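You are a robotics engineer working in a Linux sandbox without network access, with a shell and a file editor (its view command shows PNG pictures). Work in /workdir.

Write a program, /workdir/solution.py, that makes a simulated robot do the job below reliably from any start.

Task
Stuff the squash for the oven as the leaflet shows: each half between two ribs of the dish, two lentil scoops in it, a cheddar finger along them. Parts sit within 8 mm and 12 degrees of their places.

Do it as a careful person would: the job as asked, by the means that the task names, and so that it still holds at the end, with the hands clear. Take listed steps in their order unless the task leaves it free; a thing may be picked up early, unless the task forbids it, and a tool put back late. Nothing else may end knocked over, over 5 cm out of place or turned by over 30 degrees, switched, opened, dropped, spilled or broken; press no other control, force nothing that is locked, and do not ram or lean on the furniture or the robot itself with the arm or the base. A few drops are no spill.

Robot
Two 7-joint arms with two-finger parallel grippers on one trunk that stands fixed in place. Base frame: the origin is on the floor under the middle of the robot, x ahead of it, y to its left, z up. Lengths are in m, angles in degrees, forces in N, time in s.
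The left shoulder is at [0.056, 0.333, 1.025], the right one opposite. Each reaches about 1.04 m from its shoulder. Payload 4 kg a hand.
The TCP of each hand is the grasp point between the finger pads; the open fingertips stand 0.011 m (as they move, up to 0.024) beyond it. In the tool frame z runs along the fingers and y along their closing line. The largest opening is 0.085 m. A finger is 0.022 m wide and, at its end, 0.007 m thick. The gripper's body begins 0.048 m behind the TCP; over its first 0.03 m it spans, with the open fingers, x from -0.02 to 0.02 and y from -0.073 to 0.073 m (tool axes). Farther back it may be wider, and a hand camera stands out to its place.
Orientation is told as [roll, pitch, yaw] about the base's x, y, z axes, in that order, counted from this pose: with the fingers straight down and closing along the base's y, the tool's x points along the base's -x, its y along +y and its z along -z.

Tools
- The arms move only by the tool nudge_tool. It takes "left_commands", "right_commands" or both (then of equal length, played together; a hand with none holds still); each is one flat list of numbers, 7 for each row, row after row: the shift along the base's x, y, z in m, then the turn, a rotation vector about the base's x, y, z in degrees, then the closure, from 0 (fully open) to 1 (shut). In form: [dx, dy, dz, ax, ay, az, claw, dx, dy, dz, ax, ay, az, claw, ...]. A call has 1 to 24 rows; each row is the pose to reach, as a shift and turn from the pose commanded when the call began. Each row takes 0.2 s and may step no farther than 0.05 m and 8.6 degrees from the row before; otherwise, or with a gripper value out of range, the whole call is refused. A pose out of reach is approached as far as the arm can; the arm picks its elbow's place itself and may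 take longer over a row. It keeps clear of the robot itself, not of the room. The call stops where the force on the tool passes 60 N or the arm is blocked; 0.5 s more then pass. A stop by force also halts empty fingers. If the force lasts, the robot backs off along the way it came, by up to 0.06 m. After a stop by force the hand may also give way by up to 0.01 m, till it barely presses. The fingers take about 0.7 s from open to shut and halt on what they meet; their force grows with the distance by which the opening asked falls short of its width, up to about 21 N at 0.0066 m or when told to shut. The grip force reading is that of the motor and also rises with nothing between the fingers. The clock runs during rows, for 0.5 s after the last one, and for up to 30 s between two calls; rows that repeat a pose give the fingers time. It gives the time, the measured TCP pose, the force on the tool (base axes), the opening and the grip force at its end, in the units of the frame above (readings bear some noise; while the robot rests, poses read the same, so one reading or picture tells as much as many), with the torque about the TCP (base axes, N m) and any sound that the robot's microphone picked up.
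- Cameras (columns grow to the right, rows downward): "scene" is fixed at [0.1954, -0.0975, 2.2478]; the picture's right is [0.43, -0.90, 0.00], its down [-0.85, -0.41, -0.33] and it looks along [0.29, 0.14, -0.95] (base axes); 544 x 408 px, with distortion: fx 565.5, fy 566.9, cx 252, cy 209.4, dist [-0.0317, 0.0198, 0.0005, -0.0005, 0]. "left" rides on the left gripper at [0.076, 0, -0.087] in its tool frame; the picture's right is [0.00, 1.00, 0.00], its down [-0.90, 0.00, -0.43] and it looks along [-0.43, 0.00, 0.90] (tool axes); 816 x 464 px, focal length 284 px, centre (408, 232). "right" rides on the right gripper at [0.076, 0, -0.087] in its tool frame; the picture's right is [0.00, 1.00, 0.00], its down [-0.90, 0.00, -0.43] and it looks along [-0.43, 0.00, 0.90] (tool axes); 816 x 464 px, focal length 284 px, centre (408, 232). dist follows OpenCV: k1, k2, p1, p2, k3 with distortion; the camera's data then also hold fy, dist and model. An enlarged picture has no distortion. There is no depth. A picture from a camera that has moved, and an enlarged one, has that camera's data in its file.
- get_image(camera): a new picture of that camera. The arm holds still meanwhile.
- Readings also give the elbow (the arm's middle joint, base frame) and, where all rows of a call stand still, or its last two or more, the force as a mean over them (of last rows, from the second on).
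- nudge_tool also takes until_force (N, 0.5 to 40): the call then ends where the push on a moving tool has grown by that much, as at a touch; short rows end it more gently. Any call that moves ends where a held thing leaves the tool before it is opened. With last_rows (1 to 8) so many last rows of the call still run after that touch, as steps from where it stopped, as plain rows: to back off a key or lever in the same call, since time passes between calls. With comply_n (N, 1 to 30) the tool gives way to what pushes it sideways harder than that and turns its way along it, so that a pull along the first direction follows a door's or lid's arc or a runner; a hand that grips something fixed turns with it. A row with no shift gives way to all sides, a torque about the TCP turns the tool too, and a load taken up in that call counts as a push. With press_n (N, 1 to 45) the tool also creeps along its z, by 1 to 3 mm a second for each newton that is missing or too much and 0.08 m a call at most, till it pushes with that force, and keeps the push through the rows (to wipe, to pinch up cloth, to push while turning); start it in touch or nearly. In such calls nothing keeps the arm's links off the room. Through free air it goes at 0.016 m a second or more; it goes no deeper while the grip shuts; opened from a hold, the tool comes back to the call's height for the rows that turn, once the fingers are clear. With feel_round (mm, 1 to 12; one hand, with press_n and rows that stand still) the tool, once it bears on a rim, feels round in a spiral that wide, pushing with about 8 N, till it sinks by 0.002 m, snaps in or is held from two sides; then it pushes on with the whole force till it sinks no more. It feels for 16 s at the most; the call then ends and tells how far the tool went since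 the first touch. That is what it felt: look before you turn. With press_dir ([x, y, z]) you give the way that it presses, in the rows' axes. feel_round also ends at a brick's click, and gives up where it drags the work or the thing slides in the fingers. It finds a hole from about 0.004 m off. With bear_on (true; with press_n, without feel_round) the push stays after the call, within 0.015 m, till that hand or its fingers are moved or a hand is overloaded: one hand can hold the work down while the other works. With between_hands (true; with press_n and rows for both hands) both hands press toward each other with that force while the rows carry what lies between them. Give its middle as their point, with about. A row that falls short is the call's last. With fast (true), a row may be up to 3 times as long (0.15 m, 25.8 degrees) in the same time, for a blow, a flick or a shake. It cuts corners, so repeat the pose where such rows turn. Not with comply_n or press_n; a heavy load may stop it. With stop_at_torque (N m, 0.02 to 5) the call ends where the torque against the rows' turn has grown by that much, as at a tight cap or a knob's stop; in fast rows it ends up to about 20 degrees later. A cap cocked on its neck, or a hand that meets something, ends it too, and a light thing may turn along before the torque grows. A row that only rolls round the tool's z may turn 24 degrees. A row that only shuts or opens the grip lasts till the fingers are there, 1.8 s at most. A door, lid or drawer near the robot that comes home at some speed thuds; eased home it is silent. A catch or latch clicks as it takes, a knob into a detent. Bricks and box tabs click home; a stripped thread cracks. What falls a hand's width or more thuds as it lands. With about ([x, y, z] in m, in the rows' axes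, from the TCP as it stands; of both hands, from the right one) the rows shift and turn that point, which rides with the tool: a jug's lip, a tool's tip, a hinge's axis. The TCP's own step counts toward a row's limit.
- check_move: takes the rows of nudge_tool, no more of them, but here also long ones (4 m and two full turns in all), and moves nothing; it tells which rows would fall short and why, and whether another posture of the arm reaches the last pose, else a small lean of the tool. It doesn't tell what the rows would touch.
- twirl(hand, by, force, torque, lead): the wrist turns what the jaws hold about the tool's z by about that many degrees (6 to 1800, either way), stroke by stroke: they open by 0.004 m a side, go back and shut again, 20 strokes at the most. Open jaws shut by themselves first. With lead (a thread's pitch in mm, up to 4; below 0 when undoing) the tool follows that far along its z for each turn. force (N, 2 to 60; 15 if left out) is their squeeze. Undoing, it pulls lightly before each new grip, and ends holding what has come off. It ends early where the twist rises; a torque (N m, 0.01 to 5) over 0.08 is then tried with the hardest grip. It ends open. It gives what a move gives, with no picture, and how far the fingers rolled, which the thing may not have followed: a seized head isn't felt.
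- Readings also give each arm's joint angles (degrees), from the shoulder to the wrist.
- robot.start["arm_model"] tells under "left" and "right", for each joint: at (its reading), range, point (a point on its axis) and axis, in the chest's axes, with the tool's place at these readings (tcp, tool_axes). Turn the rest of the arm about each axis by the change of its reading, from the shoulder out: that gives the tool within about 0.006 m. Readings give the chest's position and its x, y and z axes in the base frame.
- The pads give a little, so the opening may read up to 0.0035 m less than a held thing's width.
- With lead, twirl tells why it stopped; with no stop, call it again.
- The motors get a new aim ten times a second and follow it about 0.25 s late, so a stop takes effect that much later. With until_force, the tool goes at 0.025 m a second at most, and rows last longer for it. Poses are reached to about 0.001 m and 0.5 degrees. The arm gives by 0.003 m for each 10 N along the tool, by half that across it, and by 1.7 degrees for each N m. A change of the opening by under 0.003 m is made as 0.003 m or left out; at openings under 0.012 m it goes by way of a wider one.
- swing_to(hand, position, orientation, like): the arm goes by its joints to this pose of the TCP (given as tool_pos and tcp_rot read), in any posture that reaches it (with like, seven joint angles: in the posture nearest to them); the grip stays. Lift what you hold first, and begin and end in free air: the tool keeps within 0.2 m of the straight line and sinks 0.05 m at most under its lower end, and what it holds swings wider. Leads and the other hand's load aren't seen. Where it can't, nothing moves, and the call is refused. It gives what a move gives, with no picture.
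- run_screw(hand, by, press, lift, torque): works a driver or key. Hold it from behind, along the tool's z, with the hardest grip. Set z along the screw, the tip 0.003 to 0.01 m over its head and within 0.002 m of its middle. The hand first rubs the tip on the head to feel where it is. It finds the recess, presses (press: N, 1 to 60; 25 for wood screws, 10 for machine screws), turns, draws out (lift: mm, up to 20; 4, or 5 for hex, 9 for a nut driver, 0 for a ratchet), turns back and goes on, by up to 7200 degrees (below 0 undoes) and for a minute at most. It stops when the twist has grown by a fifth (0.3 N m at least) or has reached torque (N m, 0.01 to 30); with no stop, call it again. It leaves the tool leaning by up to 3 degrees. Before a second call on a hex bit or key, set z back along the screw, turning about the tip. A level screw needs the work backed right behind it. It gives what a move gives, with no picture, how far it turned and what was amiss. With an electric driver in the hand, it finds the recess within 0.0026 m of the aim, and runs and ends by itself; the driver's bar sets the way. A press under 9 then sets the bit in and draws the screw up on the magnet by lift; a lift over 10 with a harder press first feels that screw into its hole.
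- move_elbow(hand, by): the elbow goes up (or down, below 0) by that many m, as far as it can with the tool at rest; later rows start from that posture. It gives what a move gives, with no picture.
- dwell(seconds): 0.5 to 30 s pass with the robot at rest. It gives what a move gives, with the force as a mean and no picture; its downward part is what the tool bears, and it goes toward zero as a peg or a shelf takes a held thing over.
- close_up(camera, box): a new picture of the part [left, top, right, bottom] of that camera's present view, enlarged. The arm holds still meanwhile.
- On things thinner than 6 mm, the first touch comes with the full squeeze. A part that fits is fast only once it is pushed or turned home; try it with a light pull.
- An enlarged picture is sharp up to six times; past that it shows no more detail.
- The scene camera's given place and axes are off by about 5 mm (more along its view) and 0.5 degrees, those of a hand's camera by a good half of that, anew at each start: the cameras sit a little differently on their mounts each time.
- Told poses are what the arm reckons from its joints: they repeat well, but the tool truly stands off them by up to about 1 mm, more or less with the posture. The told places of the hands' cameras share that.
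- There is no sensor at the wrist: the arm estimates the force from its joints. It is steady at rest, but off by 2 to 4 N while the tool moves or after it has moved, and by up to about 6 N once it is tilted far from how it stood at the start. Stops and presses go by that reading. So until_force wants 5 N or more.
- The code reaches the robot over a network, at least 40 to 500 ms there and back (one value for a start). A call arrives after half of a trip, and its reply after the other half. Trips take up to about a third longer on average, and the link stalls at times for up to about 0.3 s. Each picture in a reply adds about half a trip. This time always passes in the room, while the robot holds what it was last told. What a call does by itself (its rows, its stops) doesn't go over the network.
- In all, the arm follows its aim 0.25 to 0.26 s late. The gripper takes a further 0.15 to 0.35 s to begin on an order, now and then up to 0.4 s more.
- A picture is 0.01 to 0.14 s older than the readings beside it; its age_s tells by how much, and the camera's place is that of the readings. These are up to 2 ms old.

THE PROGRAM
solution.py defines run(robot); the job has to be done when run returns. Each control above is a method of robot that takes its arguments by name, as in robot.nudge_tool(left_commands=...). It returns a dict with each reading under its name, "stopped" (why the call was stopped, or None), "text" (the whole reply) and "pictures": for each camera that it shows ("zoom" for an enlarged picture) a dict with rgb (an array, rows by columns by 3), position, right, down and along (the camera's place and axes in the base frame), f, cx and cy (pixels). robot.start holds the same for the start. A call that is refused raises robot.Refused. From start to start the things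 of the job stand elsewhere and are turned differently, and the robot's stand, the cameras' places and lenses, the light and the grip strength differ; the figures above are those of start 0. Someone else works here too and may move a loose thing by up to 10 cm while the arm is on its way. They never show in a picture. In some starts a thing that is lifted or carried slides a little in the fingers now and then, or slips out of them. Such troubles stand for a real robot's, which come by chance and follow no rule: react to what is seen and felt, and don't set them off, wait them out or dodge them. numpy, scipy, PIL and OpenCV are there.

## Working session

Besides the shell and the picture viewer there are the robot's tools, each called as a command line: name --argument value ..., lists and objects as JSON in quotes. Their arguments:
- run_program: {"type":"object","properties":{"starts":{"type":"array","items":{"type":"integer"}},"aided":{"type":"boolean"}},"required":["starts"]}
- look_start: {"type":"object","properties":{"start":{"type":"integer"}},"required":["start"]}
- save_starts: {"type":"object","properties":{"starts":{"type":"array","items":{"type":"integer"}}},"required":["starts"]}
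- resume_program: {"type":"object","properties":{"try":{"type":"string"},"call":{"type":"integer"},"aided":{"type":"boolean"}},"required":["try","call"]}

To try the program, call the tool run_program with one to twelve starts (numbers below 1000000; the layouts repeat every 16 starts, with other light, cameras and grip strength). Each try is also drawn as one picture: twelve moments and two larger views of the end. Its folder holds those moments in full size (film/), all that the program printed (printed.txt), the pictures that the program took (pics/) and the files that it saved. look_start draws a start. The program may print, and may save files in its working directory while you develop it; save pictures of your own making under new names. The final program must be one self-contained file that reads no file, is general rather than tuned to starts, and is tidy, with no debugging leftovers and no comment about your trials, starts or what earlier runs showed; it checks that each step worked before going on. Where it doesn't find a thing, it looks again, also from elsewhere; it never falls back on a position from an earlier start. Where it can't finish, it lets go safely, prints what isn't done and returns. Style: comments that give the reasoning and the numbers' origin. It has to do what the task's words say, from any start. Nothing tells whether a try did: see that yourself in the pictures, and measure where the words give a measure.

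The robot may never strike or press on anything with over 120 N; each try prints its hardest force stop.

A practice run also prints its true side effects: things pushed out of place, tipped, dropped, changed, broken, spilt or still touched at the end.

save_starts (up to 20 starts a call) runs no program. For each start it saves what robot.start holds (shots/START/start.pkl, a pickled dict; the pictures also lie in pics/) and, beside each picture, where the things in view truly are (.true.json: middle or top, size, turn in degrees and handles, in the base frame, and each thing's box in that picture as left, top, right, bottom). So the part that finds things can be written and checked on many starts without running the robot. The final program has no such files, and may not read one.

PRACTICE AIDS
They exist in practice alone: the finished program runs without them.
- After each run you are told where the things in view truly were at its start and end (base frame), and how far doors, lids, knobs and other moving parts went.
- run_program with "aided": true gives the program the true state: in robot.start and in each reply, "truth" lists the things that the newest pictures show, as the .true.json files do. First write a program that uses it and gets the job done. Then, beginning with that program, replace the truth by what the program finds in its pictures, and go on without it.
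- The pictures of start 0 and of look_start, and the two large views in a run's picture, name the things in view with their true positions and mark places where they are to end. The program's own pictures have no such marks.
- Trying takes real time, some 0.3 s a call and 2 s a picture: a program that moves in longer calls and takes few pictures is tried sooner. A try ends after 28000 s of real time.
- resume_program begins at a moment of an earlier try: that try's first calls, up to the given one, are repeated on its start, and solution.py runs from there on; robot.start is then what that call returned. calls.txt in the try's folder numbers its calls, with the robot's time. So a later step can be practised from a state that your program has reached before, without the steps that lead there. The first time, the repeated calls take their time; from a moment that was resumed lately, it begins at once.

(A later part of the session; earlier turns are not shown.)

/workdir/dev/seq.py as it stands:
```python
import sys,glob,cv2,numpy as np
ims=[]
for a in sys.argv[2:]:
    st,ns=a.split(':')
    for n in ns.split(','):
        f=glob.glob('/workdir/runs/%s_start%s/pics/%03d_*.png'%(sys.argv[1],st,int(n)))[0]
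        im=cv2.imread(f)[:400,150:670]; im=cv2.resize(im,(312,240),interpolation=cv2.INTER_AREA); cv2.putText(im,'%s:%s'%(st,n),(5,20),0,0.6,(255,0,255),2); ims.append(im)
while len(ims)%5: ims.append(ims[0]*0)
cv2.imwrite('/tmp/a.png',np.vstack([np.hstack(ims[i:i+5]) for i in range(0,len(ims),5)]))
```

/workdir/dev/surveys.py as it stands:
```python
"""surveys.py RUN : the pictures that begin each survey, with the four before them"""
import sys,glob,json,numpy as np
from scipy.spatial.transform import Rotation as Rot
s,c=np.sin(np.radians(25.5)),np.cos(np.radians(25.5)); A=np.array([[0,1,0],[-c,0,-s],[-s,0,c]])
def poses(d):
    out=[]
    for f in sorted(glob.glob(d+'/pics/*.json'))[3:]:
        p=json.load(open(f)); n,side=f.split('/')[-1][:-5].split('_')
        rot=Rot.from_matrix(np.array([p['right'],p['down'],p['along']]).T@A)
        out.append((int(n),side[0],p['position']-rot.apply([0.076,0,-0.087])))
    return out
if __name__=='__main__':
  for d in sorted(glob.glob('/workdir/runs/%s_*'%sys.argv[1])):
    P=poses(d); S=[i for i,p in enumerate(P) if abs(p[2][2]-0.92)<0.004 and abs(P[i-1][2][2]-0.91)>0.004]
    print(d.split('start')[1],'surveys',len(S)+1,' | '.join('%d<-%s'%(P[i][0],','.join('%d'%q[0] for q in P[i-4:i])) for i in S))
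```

run_program --starts '[15212,15313,15414,15515,15616,15717,15818,15919,16020,16121,16222,16323]'

```text
start 15212: the program ran to its end; ended at 505 s after 277 calls; force stops 0; side effects: none; picture: runs/060_start15212/film.png
truly, at the start (base frame, m): hollow squash half middle [0.662, 0.305, 0.775], turned -90.0 degrees; lentil stuffing scoop middle [0.697, -0.245, 0.773], turned -90.0 degrees; lentil stuffing scoop middle [0.622, -0.245, 0.773], turned -90.0 degrees; cheddar finger middle [0.552, 0.275, 0.765], turned 0.0 degrees; hollow squash half middle [0.662, 0.222, 0.775], turned -90.0 degrees; lentil stuffing scoop middle [0.697, -0.315, 0.773], turned -90.0 degrees; lentil stuffing scoop middle [0.613, -0.305, 0.773], turned 131.0 degrees; cheddar finger middle [0.552, 0.16, 0.765], turned 0.0 degrees; hollow squash half middle [0.662, 0.139, 0.775], turned -90.0 degrees; lentil stuffing scoop middle [0.697, -0.385, 0.773], turned -90.0 degrees; lentil stuffing scoop middle [0.622, -0.385, 0.773], turned -90.0 degrees; cheddar finger middle [0.552, -0.315, 0.765], turned 0.0 degrees; walnut carving board middle [0.622, -0.05, 0.755], turned -90.0 degrees; ribbed oven dish middle [0.644, -0.05, 0.773], turned -90.0 degrees; squash leaflet middle [0.885, -0.231, 0.883], turned -91.0 degrees
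truly, at the end (base frame, m): hollow squash half middle [0.643, 0.03, 0.78], turned -92.0 degrees; lentil stuffing scoop middle [0.663, 0.031, 0.79], turned 178.0 degrees; lentil stuffing scoop middle [0.625, 0.031, 0.79], turned -84.0 degrees; cheddar finger middle [0.643, 0.03, 0.809], turned 89.0 degrees; hollow squash half middle [0.643, -0.05, 0.78], turned -90.0 degrees; lentil stuffing scoop middle [0.626, -0.049, 0.79], turned -91.0 degrees; lentil stuffing scoop middle [0.664, -0.051, 0.79], turned 139.0 degrees; cheddar finger middle [0.644, -0.051, 0.809], turned 90.0 degrees; hollow squash half middle [0.643, -0.132, 0.78], turned -90.0 degrees; lentil stuffing scoop middle [0.663, -0.133, 0.79], turned -91.0 degrees; lentil stuffing scoop middle [0.625, -0.132, 0.79], turned -91.0 degrees; cheddar finger middle [0.644, -0.132, 0.809], turned -90.0 degrees; cream side plate middle [0.658, 0.532, 0.76], turned -5.0 degrees
All three halves are stuffed.

start 15313: the program ran to its end; ended at 406 s after 244 calls; force stops 0; side effects: none; picture: runs/060_start15313/film.png
truly, at the start (base frame, m): hollow squash half middle [0.712, 0.255, 0.775], turned -90.0 degrees; lentil stuffing scoop middle [0.747, -0.295, 0.773], turned -90.0 degrees; lentil stuffing scoop middle [0.66, -0.308, 0.773], turned 34.0 degrees; cheddar finger middle [0.602, 0.225, 0.765], turned 0.0 degrees; hollow squash half middle [0.712, 0.172, 0.775], turned -90.0 degrees; lentil stuffing scoop middle [0.754, -0.346, 0.773], turned 129.0 degrees; lentil stuffing scoop middle [0.672, -0.365, 0.773], turned -90.0 degrees; cheddar finger middle [0.589, 0.104, 0.765], turned -114.0 degrees; hollow squash half middle [0.712, 0.089, 0.775], turned -90.0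 degrees; lentil stuffing scoop middle [0.735, -0.429, 0.773], turned -157.0 degrees; lentil stuffing scoop middle [0.672, -0.435, 0.773], turned -90.0 degrees; cheddar finger middle [0.602, -0.365, 0.765], turned 0.0 degrees; walnut carving board middle [0.672, -0.1, 0.755], turned -90.0 degrees; ribbed oven dish middle [0.694, -0.1, 0.773], turned -90.0 degrees
truly, at the end (base frame, m): hollow squash half middle [0.693, -0.019, 0.78], turned -90.0 degrees; lentil stuffing scoop middle [0.713, -0.019, 0.79], turned -58.0 degrees; lentil stuffing scoop middle [0.675, -0.02, 0.79], turned 35.0 degrees; cheddar finger middle [0.694, -0.02, 0.809], turned 90.0 degrees; hollow squash half middle [0.693, -0.1, 0.78], turned -90.0 degrees; lentil stuffing scoop middle [0.714, -0.1, 0.79], turned 134.0 degrees; lentil stuffing scoop middle [0.675, -0.1, 0.79], turned -90.0 degrees; cheddar finger middle [0.693, -0.101, 0.809], turned -90.0 degrees; hollow squash half middle [0.693, -0.182, 0.78], turned -90.0 degrees; lentil stuffing scoop middle [0.712, -0.182, 0.79], turned -160.0 degrees; lentil stuffing scoop middle [0.675, -0.182, 0.79], turned -91.0 degrees; cheddar finger middle [0.694, -0.182, 0.809], turned -90.0 degrees; cream side plate middle [0.708, 0.46, 0.76], turned -17.0 degrees
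All three halves are stuffed.

start 15414: the program ran to its end; ended at 425 s after 245 calls; force stops 0; side effects: none; picture: runs/060_start15414/film.png
truly, at the start (base frame, m): hollow squash half middle [0.712, 0.305, 0.775], turned -90.0 degrees; lentil stuffing scoop middle [0.747, -0.245, 0.773], turned -90.0 degrees; lentil stuffing scoop middle [0.672, -0.245, 0.773], turned -90.0 degrees; cheddar finger middle [0.589, 0.263, 0.765], turned 38.0 degrees; hollow squash half middle [0.712, 0.222, 0.775], turned -90.0 degrees; lentil stuffing scoop middle [0.747, -0.315, 0.773], turned -90.0 degrees; lentil stuffing scoop middle [0.672, -0.315, 0.773], turned -90.0 degrees; cheddar finger middle [0.602, 0.16, 0.765], turned 0.0 degrees; hollow squash half middle [0.712, 0.139, 0.775], turned -90.0 degrees; lentil stuffing scoop middle [0.747, -0.385, 0.773], turned -90.0 degrees; lentil stuffing scoop middle [0.672, -0.385, 0.773], turned -90.0 degrees; cheddar finger middle [0.597, -0.297, 0.765], turned -86.0 degrees; walnut carving board middle [0.672, -0.05, 0.755], turned -90.0 degrees; ribbed oven dish middle [0.694, -0.05, 0.773], turned -90.0 degrees
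truly, at the end (base frame, m): hollow squash half middle [0.693, 0.032, 0.78], turned -90.0 degrees; lentil stuffing scoop middle [0.712, 0.034, 0.79], turned -89.0 degrees; lentil stuffing scoop middle [0.675, 0.033, 0.79], turned -90.0 degrees; cheddar finger middle [0.694, 0.033, 0.809], turned 90.0 degrees; hollow squash half middle [0.693, -0.05, 0.78], turned -90.0 degrees; lentil stuffing scoop middle [0.711, -0.049, 0.79], turned -89.0 degrees; lentil stuffing scoop middle [0.675, -0.05, 0.79], turned -90.0 degrees; cheddar finger middle [0.694, -0.049, 0.809], turned 90.0 degrees; hollow squash half middle [0.693, -0.133, 0.78], turned -90.0 degrees; lentil stuffing scoop middle [0.712, -0.133, 0.79], turned -91.0 degrees; lentil stuffing scoop middle [0.674, -0.132, 0.79], turned -90.0 degrees; cheddar finger middle [0.694, -0.133, 0.809], turned -91.0 degrees; cream side plate middle [0.728, 0.507, 0.76], turned 13.0 degrees
All three halves are stuffed.

start 15515: the program ran to its end; ended at 450 s after 247 calls; force stops 0; side effects: none; picture: runs/060_start15515/film.png
truly, at the start (base frame, m): hollow squash half middle [0.612, 0.255, 0.775], turned -90.0 degrees; lentil stuffing scoop middle [0.647, -0.295, 0.773], turned -90.0 degrees; lentil stuffing scoop middle [0.555, -0.308, 0.773], turned 147.0 degrees; cheddar finger middle [0.502, 0.225, 0.765], turned 0.0 degrees; hollow squash half middle [0.612, 0.172, 0.775], turned -90.0 degrees; lentil stuffing scoop middle [0.647, -0.365, 0.773], turned -90.0 degrees; lentil stuffing scoop middle [0.572, -0.365, 0.773], turned -90.0 degrees; cheddar finger middle [0.502, 0.11, 0.765], turned 0.0 degrees; hollow squash half middle [0.612, 0.089, 0.775], turned -90.0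 degrees; lentil stuffing scoop middle [0.647, -0.435, 0.773], turned -90.0 degrees; lentil stuffing scoop middle [0.567, -0.45, 0.773], turned 6.0 degrees; cheddar finger middle [0.502, -0.365, 0.765], turned 0.0 degrees; ribbed oven dish middle [0.594, -0.1, 0.773], turned -90.0 degrees; walnut carving board middle [0.572, -0.1, 0.755], turned -90.0 degrees; squash leaflet middle [0.835, -0.285, 0.883], turned -88.0 degrees
truly, at the end (base frame, m): hollow squash half middle [0.594, -0.017, 0.78], turned -90.0 degrees; lentil stuffing scoop middle [0.61, -0.015, 0.79], turned -91.0 degrees; lentil stuffing scoop middle [0.575, -0.017, 0.79], turned 147.0 degrees; cheddar finger middle [0.595, -0.017, 0.809], turned 90.0 degrees; hollow squash half middle [0.594, -0.1, 0.78], turned -90.0 degrees; lentil stuffing scoop middle [0.613, -0.101, 0.79], turned -90.0 degrees; lentil stuffing scoop middle [0.575, -0.099, 0.79], turned -91.0 degrees; cheddar finger middle [0.595, -0.099, 0.809], turned 90.0 degrees; hollow squash half middle [0.593, -0.183, 0.78], turned -90.0 degrees; lentil stuffing scoop middle [0.614, -0.182, 0.79], turned -89.0 degrees; lentil stuffing scoop middle [0.575, -0.183, 0.79], turned 9.0 degrees; cheddar finger middle [0.594, -0.183, 0.809], turned -89.0 degrees; cream side plate middle [0.731, 0.457, 0.76], turned 6.0 degrees
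All three halves are stuffed.

start 15616: the program ran to its end; ended at 549 s after 289 calls; force stops 0; side effects: none; picture: runs/060_start15616/film.png
truly, at the start (base frame, m): hollow squash half middle [0.712, 0.455, 0.775], turned -90.0 degrees; lentil stuffing scoop middle [0.747, -0.095, 0.773], turned -90.0 degrees; lentil stuffing scoop middle [0.68, -0.077, 0.773], turned -76.0 degrees; cheddar finger middle [0.602, 0.425, 0.765], turned 0.0 degrees; hollow squash half middle [0.712, 0.372, 0.775], turned -90.0 degrees; lentil stuffing scoop middle [0.756, -0.155, 0.773], turned -68.0 degrees; lentil stuffing scoop middle [0.672, -0.165, 0.773], turned -90.0 degrees; cheddar finger middle [0.602, 0.31, 0.765], turned 0.0 degrees; hollow squash half middle [0.712, 0.289, 0.775], turned -90.0 degrees; lentil stuffing scoop middle [0.747, -0.235, 0.773], turned -90.0 degrees; lentil stuffing scoop middle [0.672, -0.235, 0.773], turned -90.0 degrees; cheddar finger middle [0.602, -0.165, 0.765], turned 0.0 degrees; walnut carving board middle [0.672, 0.1, 0.755], turned -90.0 degrees; ribbed oven dish middle [0.694, 0.1, 0.773], turned -90.0 degrees; squash leaflet middle [0.933, -0.068, 0.883], turned -83.0 degrees
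truly, at the end (base frame, m): hollow squash half middle [0.692, 0.182, 0.78], turned -89.0 degrees; lentil stuffing scoop middle [0.674, 0.181, 0.79], turned -109.0 degrees; lentil stuffing scoop middle [0.715, 0.182, 0.79], turned -74.0 degrees; cheddar finger middle [0.694, 0.181, 0.809], turned 90.0 degrees; hollow squash half middle [0.693, 0.1, 0.78], turned -90.0 degrees; lentil stuffing scoop middle [0.712, 0.098, 0.79], turned -72.0 degrees; lentil stuffing scoop middle [0.676, 0.1, 0.79], turned -90.0 degrees; cheddar finger middle [0.693, 0.1, 0.809], turned 89.0 degrees; hollow squash half middle [0.693, 0.017, 0.78], turned -90.0 degrees; lentil stuffing scoop middle [0.713, 0.016, 0.79], turned -91.0 degrees; lentil stuffing scoop middle [0.674, 0.017, 0.79], turned -96.0 degrees; cheddar finger middle [0.695, 0.018, 0.809], turned -91.0 degrees; cream side plate middle [0.76, 0.658, 0.76], turned -8.0 degrees
All three halves are stuffed.

start 15717: the program ran to its end; ended at 421 s after 243 calls; force stops 0; side effects: none; picture: runs/060_start15717/film.png
truly, at the start (base frame, m): hollow squash half middle [0.712, 0.255, 0.775], turned -90.0 degrees; lentil stuffing scoop middle [0.747, -0.295, 0.773], turned -90.0 degrees; lentil stuffing scoop middle [0.666, -0.309, 0.773], turned -96.0 degrees; cheddar finger middle [0.583, 0.217, 0.765], turned 161.0 degrees; hollow squash half middle [0.712, 0.172, 0.775], turned -90.0 degrees; lentil stuffing scoop middle [0.747, -0.365, 0.773], turned -90.0 degrees; lentil stuffing scoop middle [0.672, -0.365, 0.773], turned -90.0 degrees; cheddar finger middle [0.588, 0.11, 0.765], turned -89.0 degrees; hollow squash half middle [0.712, 0.089, 0.775], turned -90.0 degrees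; lentil stuffing scoop middle [0.747, -0.435, 0.773], turned -90.0 degrees; lentil stuffing scoop middle [0.672, -0.435, 0.773], turned -90.0 degrees; cheddar finger middle [0.602, -0.365, 0.765], turned 0.0 degrees; walnut carving board middle [0.672, -0.1, 0.755], turned -90.0 degrees; ribbed oven dish middle [0.694, -0.1, 0.773], turned -90.0 degrees; dinner fork middle [0.905, 0.067, 0.772], turned 19.0 degrees
truly, at the end (base frame, m): hollow squash half middle [0.694, -0.017, 0.78], turned -90.0 degrees; lentil stuffing scoop middle [0.713, -0.018, 0.79], turned -90.0 degrees; lentil stuffing scoop middle [0.675, -0.017, 0.79], turned -99.0 degrees; cheddar finger middle [0.695, -0.015, 0.809], turned 90.0 degrees; hollow squash half middle [0.693, -0.099, 0.78], turned -90.0 degrees; lentil stuffing scoop middle [0.676, -0.099, 0.79], turned -91.0 degrees; lentil stuffing scoop middle [0.712, -0.1, 0.79], turned -92.0 degrees; cheddar finger middle [0.694, -0.099, 0.809], turned -90.0 degrees; hollow squash half middle [0.693, -0.182, 0.78], turned -90.0 degrees; lentil stuffing scoop middle [0.713, -0.182, 0.79], turned -90.0 degrees; lentil stuffing scoop middle [0.674, -0.181, 0.79], turned -90.0 degrees; cheddar finger middle [0.695, -0.182, 0.809], turned -90.0 degrees; cream side plate middle [0.745, 0.448, 0.76], turned -10.0 degrees
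All three halves are stuffed.

start 15818: the program ran to its end; ended at 412 s after 244 calls; force stops 0; side effects: none; picture: runs/060_start15818/film.png
truly, at the start (base frame, m): hollow squash half middle [0.712, 0.405, 0.775], turned -90.0 degrees; lentil stuffing scoop middle [0.747, -0.145, 0.773], turned -90.0 degrees; lentil stuffing scoop middle [0.672, -0.145, 0.773], turned -90.0 degrees; cheddar finger middle [0.602, 0.375, 0.765], turned 0.0 degrees; hollow squash half middle [0.712, 0.322, 0.775], turned -90.0 degrees; lentil stuffing scoop middle [0.747, -0.215, 0.773], turned -90.0 degrees; lentil stuffing scoop middle [0.672, -0.215, 0.773], turned -90.0 degrees; cheddar finger middle [0.602, 0.26, 0.765], turned 0.0 degrees; hollow squash half middle [0.712, 0.239, 0.775], turned -90.0 degrees; lentil stuffing scoop middle [0.734, -0.269, 0.773], turned -128.0 degrees; lentil stuffing scoop middle [0.672, -0.285, 0.773], turned -90.0 degrees; cheddar finger middle [0.593, -0.217, 0.765], turned -161.0 degrees; walnut carving board middle [0.672, 0.05, 0.755], turned -90.0 degrees; ribbed oven dish middle [0.694, 0.05, 0.773], turned -90.0 degrees
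truly, at the end (base frame, m): hollow squash half middle [0.693, 0.132, 0.78], turned -90.0 degrees; lentil stuffing scoop middle [0.675, 0.132, 0.79], turned -91.0 degrees; lentil stuffing scoop middle [0.715, 0.133, 0.79], turned -89.0 degrees; cheddar finger middle [0.693, 0.132, 0.809], turned 90.0 degrees; hollow squash half middle [0.693, 0.049, 0.78], turned -90.0 degrees; lentil stuffing scoop middle [0.713, 0.049, 0.79], turned -119.0 degrees; lentil stuffing scoop middle [0.675, 0.049, 0.79], turned -90.0 degrees; cheddar finger middle [0.694, 0.05, 0.809], turned 90.0 degrees; hollow squash half middle [0.693, -0.032, 0.78], turned -90.0 degrees; lentil stuffing scoop middle [0.712, -0.033, 0.79], turned -133.0 degrees; lentil stuffing scoop middle [0.674, -0.033, 0.79], turned -91.0 degrees; cheddar finger middle [0.694, -0.032, 0.809], turned -90.0 degrees; cream side plate middle [0.754, 0.612, 0.76], turned -7.0 degrees
All three halves are stuffed.

start 15919: the program ran to its end; ended at 461 s after 251 calls; force stops 0; side effects: none; picture: runs/060_start15919/film.png
truly, at the start (base frame, m): hollow squash half middle [0.712, 0.305, 0.775], turned -90.0 degrees; lentil stuffing scoop middle [0.747, -0.245, 0.773], turned -90.0 degrees; lentil stuffing scoop middle [0.672, -0.245, 0.773], turned -90.0 degrees; cheddar finger middle [0.602, 0.275, 0.765], turned 0.0 degrees; hollow squash half middle [0.712, 0.222, 0.775], turned -90.0 degrees; lentil stuffing scoop middle [0.747, -0.315, 0.773], turned -90.0 degrees; lentil stuffing scoop middle [0.672, -0.315, 0.773], turned -90.0 degrees; cheddar finger middle [0.602, 0.16, 0.765], turned 0.0 degrees; hollow squash half middle [0.712, 0.139, 0.775], turned -90.0 degrees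; lentil stuffing scoop middle [0.766, -0.366, 0.773], turned -53.0 degrees; lentil stuffing scoop middle [0.672, -0.385, 0.773], turned -90.0 degrees; cheddar finger middle [0.602, -0.315, 0.765], turned 0.0 degrees; walnut carving board middle [0.672, -0.05, 0.755], turned -90.0 degrees; ribbed oven dish middle [0.694, -0.05, 0.773], turned -90.0 degrees
truly, at the end (base frame, m): hollow squash half middle [0.693, 0.032, 0.78], turned -90.0 degrees; lentil stuffing scoop middle [0.711, 0.03, 0.79], turned -89.0 degrees; lentil stuffing scoop middle [0.675, 0.032, 0.79], turned -90.0 degrees; cheddar finger middle [0.694, 0.031, 0.809], turned 91.0 degrees; hollow squash half middle [0.694, -0.051, 0.78], turned -90.0 degrees; lentil stuffing scoop middle [0.713, -0.05, 0.79], turned -91.0 degrees; lentil stuffing scoop middle [0.675, -0.051, 0.79], turned -97.0 degrees; cheddar finger middle [0.694, -0.05, 0.809], turned 90.0 degrees; hollow squash half middle [0.694, -0.134, 0.78], turned -91.0 degrees; lentil stuffing scoop middle [0.714, -0.135, 0.79], turned -50.0 degrees; lentil stuffing scoop middle [0.675, -0.133, 0.79], turned -91.0 degrees; cheddar finger middle [0.695, -0.133, 0.809], turned -92.0 degrees; cream side plate middle [0.703, 0.53, 0.76], turned 32.0 degrees
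All three halves are stuffed.

start 16020: the program ran to its end; ended at 478 s after 248 calls; force stops 0; side effects: none; picture: runs/060_start16020/film.png
truly, at the start (base frame, m): hollow squash half middle [0.662, 0.405, 0.775], turned -90.0 degrees; lentil stuffing scoop middle [0.697, -0.145, 0.773], turned -90.0 degrees; lentil stuffing scoop middle [0.622, -0.145, 0.773], turned -90.0 degrees; cheddar finger middle [0.552, 0.375, 0.765], turned 0.0 degrees; hollow squash half middle [0.662, 0.322, 0.775], turned -90.0 degrees; lentil stuffing scoop middle [0.697, -0.215, 0.773], turned -90.0 degrees; lentil stuffing scoop middle [0.622, -0.215, 0.773], turned -90.0 degrees; cheddar finger middle [0.552, 0.26, 0.765], turned 0.0 degrees; hollow squash half middle [0.662, 0.239, 0.775], turned -90.0 degrees; lentil stuffing scoop middle [0.697, -0.285, 0.773], turned -90.0 degrees; lentil stuffing scoop middle [0.622, -0.285, 0.773], turned -90.0 degrees; cheddar finger middle [0.532, -0.224, 0.765], turned -67.0 degrees; walnut carving board middle [0.622, 0.05, 0.755], turned -90.0 degrees; ribbed oven dish middle [0.644, 0.05, 0.773], turned -90.0 degrees; dinner fork middle [0.855, 0.217, 0.772], turned 19.0 degrees
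truly, at the end (base frame, m): hollow squash half middle [0.642, 0.131, 0.78], turned -90.0 degrees; lentil stuffing scoop middle [0.625, 0.131, 0.79], turned -90.0 degrees; lentil stuffing scoop middle [0.662, 0.131, 0.79], turned -90.0 degrees; cheddar finger middle [0.644, 0.131, 0.809], turned 90.0 degrees; hollow squash half middle [0.643, 0.05, 0.78], turned -90.0 degrees; lentil stuffing scoop middle [0.662, 0.05, 0.79], turned -90.0 degrees; lentil stuffing scoop middle [0.625, 0.049, 0.79], turned -89.0 degrees; cheddar finger middle [0.645, 0.049, 0.809], turned 91.0 degrees; hollow squash half middle [0.643, -0.033, 0.78], turned -91.0 degrees; lentil stuffing scoop middle [0.662, -0.033, 0.79], turned -90.0 degrees; lentil stuffing scoop middle [0.625, -0.032, 0.79], turned -89.0 degrees; cheddar finger middle [0.644, -0.033, 0.809], turned -91.0 degrees; cream side plate middle [0.698, 0.611, 0.76], turned 8.0 degrees
All three halves are stuffed.

start 16121: the program ran to its end; ended at 508 s after 244 calls; force stops 0; side effects: none; picture: runs/060_start16121/film.png
truly, at the start (base frame, m): hollow squash half middle [0.662, 0.405, 0.775], turned -90.0 degrees; lentil stuffing scoop middle [0.689, -0.152, 0.773], turned 116.0 degrees; lentil stuffing scoop middle [0.633, -0.157, 0.773], turned -67.0 degrees; cheddar finger middle [0.552, 0.375, 0.765], turned 0.0 degrees; hollow squash half middle [0.662, 0.322, 0.775], turned -90.0 degrees; lentil stuffing scoop middle [0.697, -0.215, 0.773], turned -90.0 degrees; lentil stuffing scoop middle [0.635, -0.21, 0.773], turned -7.0 degrees; cheddar finger middle [0.566, 0.244, 0.765], turned -10.0 degrees; hollow squash half middle [0.662, 0.239, 0.775], turned -90.0 degrees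; lentil stuffing scoop middle [0.697, -0.285, 0.773], turned -90.0 degrees; lentil stuffing scoop middle [0.622, -0.285, 0.773], turned -90.0 degrees; cheddar finger middle [0.552, -0.215, 0.765], turned 0.0 degrees; ribbed oven dish middle [0.644, 0.05, 0.773], turned -90.0 degrees; walnut carving board middle [0.622, 0.05, 0.755], turned -90.0 degrees; squash leaflet middle [0.886, -0.144, 0.883], turned -91.0 degrees
truly, at the end (base frame, m): hollow squash half middle [0.642, 0.132, 0.78], turned -90.0 degrees; lentil stuffing scoop middle [0.659, 0.13, 0.79], turned 117.0 degrees; lentil stuffing scoop middle [0.623, 0.133, 0.79], turned -107.0 degrees; cheddar finger middle [0.644, 0.132, 0.809], turned 90.0 degrees; hollow squash half middle [0.642, 0.05, 0.78], turned -90.0 degrees; lentil stuffing scoop middle [0.624, 0.05, 0.79], turned -90.0 degrees; lentil stuffing scoop middle [0.662, 0.05, 0.79], turned -10.0 degrees; cheddar finger middle [0.644, 0.051, 0.809], turned 90.0 degrees; hollow squash half middle [0.643, -0.033, 0.78], turned -90.0 degrees; lentil stuffing scoop middle [0.662, -0.032, 0.79], turned -90.0 degrees; lentil stuffing scoop middle [0.623, -0.032, 0.79], turned -91.0 degrees; cheddar finger middle [0.643, -0.033, 0.809], turned -91.0 degrees; cream side plate middle [0.651, 0.631, 0.76], turned 16.0 degrees
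All three halves are stuffed.

start 16222: the program ran to its end; ended at 482 s after 292 calls; force stops 0; side effects: none; picture: runs/060_start16222/film.png
truly, at the start (base frame, m): hollow squash half middle [0.612, 0.405, 0.775], turned -90.0 degrees; lentil stuffing scoop middle [0.647, -0.145, 0.773], turned -90.0 degrees; lentil stuffing scoop middle [0.572, -0.145, 0.773], turned -90.0 degrees; cheddar finger middle [0.502, 0.375, 0.765], turned 0.0 degrees; hollow squash half middle [0.612, 0.322, 0.775], turned -90.0 degrees; lentil stuffing scoop middle [0.643, -0.208, 0.773], turned 106.0 degrees; lentil stuffing scoop middle [0.572, -0.215, 0.773], turned -90.0 degrees; cheddar finger middle [0.502, 0.26, 0.765], turned 0.0 degrees; hollow squash half middle [0.612, 0.239, 0.775], turned -90.0 degrees; lentil stuffing scoop middle [0.647, -0.285, 0.773], turned -90.0 degrees; lentil stuffing scoop middle [0.572, -0.285, 0.773], turned -90.0 degrees; cheddar finger middle [0.502, -0.215, 0.765], turned 0.0 degrees; ribbed oven dish middle [0.594, 0.05, 0.773], turned -90.0 degrees; walnut carving board middle [0.572, 0.05, 0.755], turned -90.0 degrees; squash leaflet middle [0.825, -0.126, 0.883], turned -86.0 degrees; cream side plate middle [0.615, 0.567, 0.76], turned 1.0 degrees
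truly, at the end (base frame, m): hollow squash half middle [0.592, 0.131, 0.78], turned -90.0 degrees; lentil stuffing scoop middle [0.573, 0.131, 0.79], turned -90.0 degrees; lentil stuffing scoop middle [0.611, 0.131, 0.79], turned -90.0 degrees; cheddar finger middle [0.594, 0.131, 0.809], turned 90.0 degrees; hollow squash half middle [0.593, 0.049, 0.78], turned -90.0 degrees; lentil stuffing scoop middle [0.614, 0.049, 0.79], turned 108.0 degrees; lentil stuffing scoop middle [0.575, 0.05, 0.79], turned -90.0 degrees; cheddar finger middle [0.595, 0.049, 0.809], turned 89.0 degrees; hollow squash half middle [0.593, -0.033, 0.78], turned -90.0 degrees; lentil stuffing scoop middle [0.614, -0.032, 0.79], turned -90.0 degrees; lentil stuffing scoop middle [0.574, -0.033, 0.79], turned -90.0 degrees; cheddar finger middle [0.594, -0.033, 0.809], turned -90.0 degrees; cream side plate middle [0.615, 0.567, 0.76], turned 1.0 degrees
All three halves are stuffed.

start 16323: the program ran to its end; ended at 544 s after 285 calls; force stops 0; side effects: none; picture: runs/060_start16323/film.png
truly, at the start (base frame, m): hollow squash half middle [0.612, 0.355, 0.775], turned -90.0 degrees; lentil stuffing scoop middle [0.647, -0.195, 0.773], turned -90.0 degrees; lentil stuffing scoop middle [0.572, -0.195, 0.773], turned -90.0 degrees; cheddar finger middle [0.485, 0.319, 0.765], turned -4.0 degrees; hollow squash half middle [0.612, 0.272, 0.775], turned -90.0 degrees; lentil stuffing scoop middle [0.647, -0.265, 0.773], turned -90.0 degrees; lentil stuffing scoop middle [0.572, -0.265, 0.773], turned -90.0 degrees; cheddar finger middle [0.49, 0.22, 0.765], turned -38.0 degrees; hollow squash half middle [0.612, 0.189, 0.775], turned -90.0 degrees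; lentil stuffing scoop middle [0.647, -0.335, 0.773], turned -90.0 degrees; lentil stuffing scoop middle [0.561, -0.326, 0.773], turned 115.0 degrees; cheddar finger middle [0.5, -0.278, 0.765], turned 167.0 degrees; ribbed oven dish middle [0.594, 0.0, 0.773], turned -90.0 degrees; walnut carving board middle [0.572, 0.0, 0.755], turned -90.0 degrees; squash leaflet middle [0.826, -0.194, 0.883], turned -93.0 degrees; dinner fork middle [0.805, 0.167, 0.772], turned 19.0 degrees
truly, at the end (base frame, m): hollow squash half middle [0.593, 0.082, 0.78], turned -90.0 degrees; lentil stuffing scoop middle [0.576, 0.083, 0.79], turned -101.0 degrees; lentil stuffing scoop middle [0.613, 0.083, 0.79], turned -91.0 degrees; cheddar finger middle [0.594, 0.083, 0.809], turned 90.0 degrees; hollow squash half middle [0.592, 0.001, 0.78], turned -90.0 degrees; lentil stuffing scoop middle [0.606, -0.002, 0.79], turned -5.0 degrees; lentil stuffing scoop middle [0.574, 0.002, 0.79], turned -90.0 degrees; cheddar finger middle [0.594, 0.0, 0.809], turned -90.0 degrees; hollow squash half middle [0.593, -0.082, 0.78], turned -90.0 degrees; lentil stuffing scoop middle [0.575, -0.081, 0.79], turned -91.0 degrees; lentil stuffing scoop middle [0.613, -0.082, 0.79], turned 113.0 degrees; cheddar finger middle [0.595, -0.082, 0.809], turned 89.0 degrees; cream side plate middle [0.598, 0.543, 0.76], turned 0.0 degrees
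All three halves are stuffed.
```

```bash
cd /workdir && python3 dev/surveys.py 060 | grep -v "surveys 4"; cmp solution.py runs/060_start16323/solution.py && cmp solution.py runs/059_start14000/solution.py && echo "file unchanged"; cp solution.py dev/main_v6c_validated.py
```

```text
15212 surveys 5 92<-75,81,83,89 | 113<-103,105,107,110 | 237<-223,229,231,235 | 306<-292,297,299,304
15616 surveys 6 83<-64,69,72,74 | 119<-104,110,112,117 | 220<-205,210,212,218 | 253<-239,244,246,251 | 320<-306,311,313,318
16222 surveys 6 90<-73,79,82,87 | 159<-142,148,150,156 | 209<-195,200,203,207 | 252<-243,245,247,249 | 319<-305,310,313,317
16323 surveys 5 85<-69,76,78,83 | 154<-138,144,146,152 | 247<-233,238,240,245 | 315<-300,306,308,313
file unchanged
```

```bash
cd /workdir && ls runs/060_start16323/pics/*.png | sed 's/.*\///; s/_.*//' | awk '$1>144 && $1<200' | tr '\n' ' '; python3 dev/seq.py 060 15212:105,107,110,113 15616:74 15616:83,112,117,119 16222:150 16222:156,159,247,249,252 16323:146,152,154
```

```text
146 152 154 156 160 162 164 166 169 171 173 175 178 185 188 193 198 
```

View /tmp/a.png

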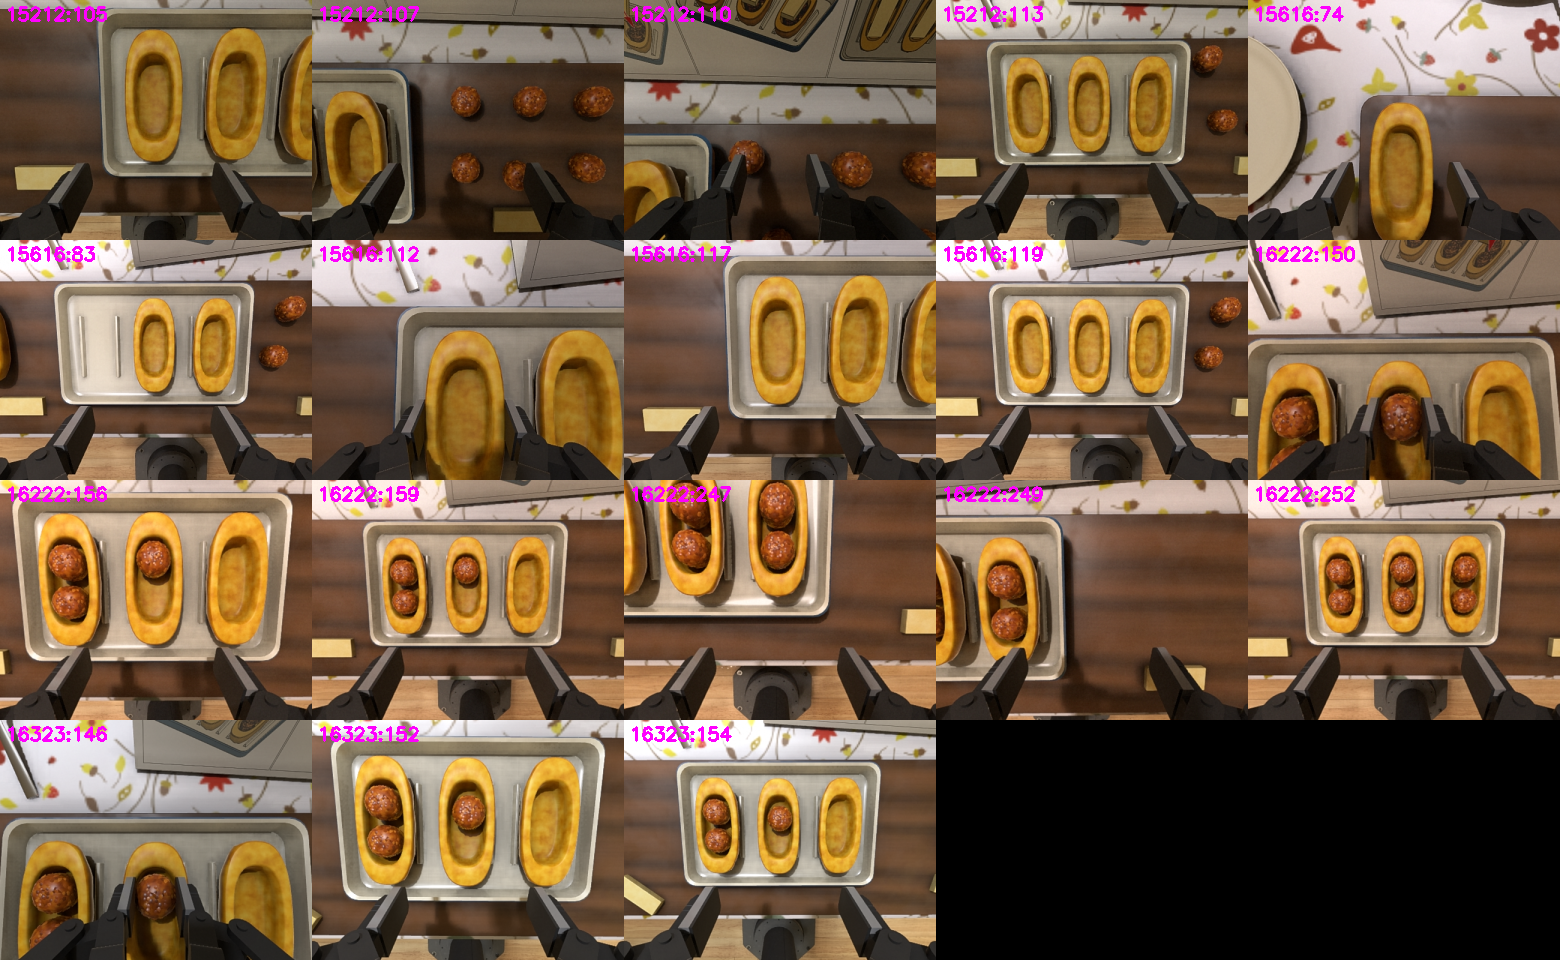

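```bash
cd /workdir && python3 dev/seq.py 060 16323:169,178,185,188,193 && python3 - <<'EOF'
import cv2,numpy as np
a=cv2.imread('/tmp/a.png'); f=cv2.imread('/workdir/runs/060_start16323/film.png')[600:]
f=cv2.resize(f,(a.shape[1],int(f.shape[0]*a.shape[1]/f.shape[1]))); cv2.imwrite('/tmp/b.png',np.vstack([a,f]))
EOF
grep -n -i -E "open\(|pickle|truth|trial|debug|TODO|earlier run" solution.py; python3 -m py_compile solution.py && echo compiles; awk 'length>120' solution.py | wc -l
```

```text
compiles
0
```

View /tmp/b.png

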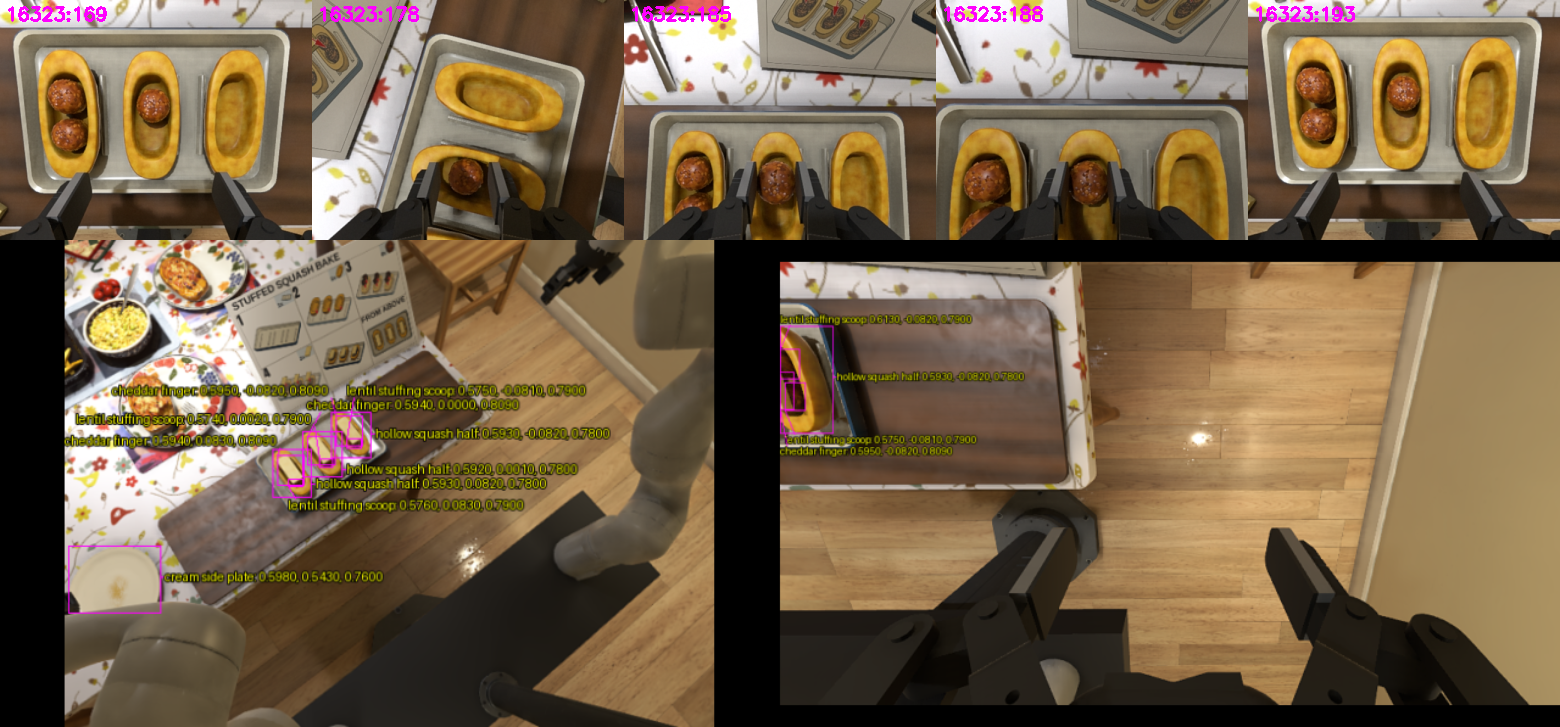

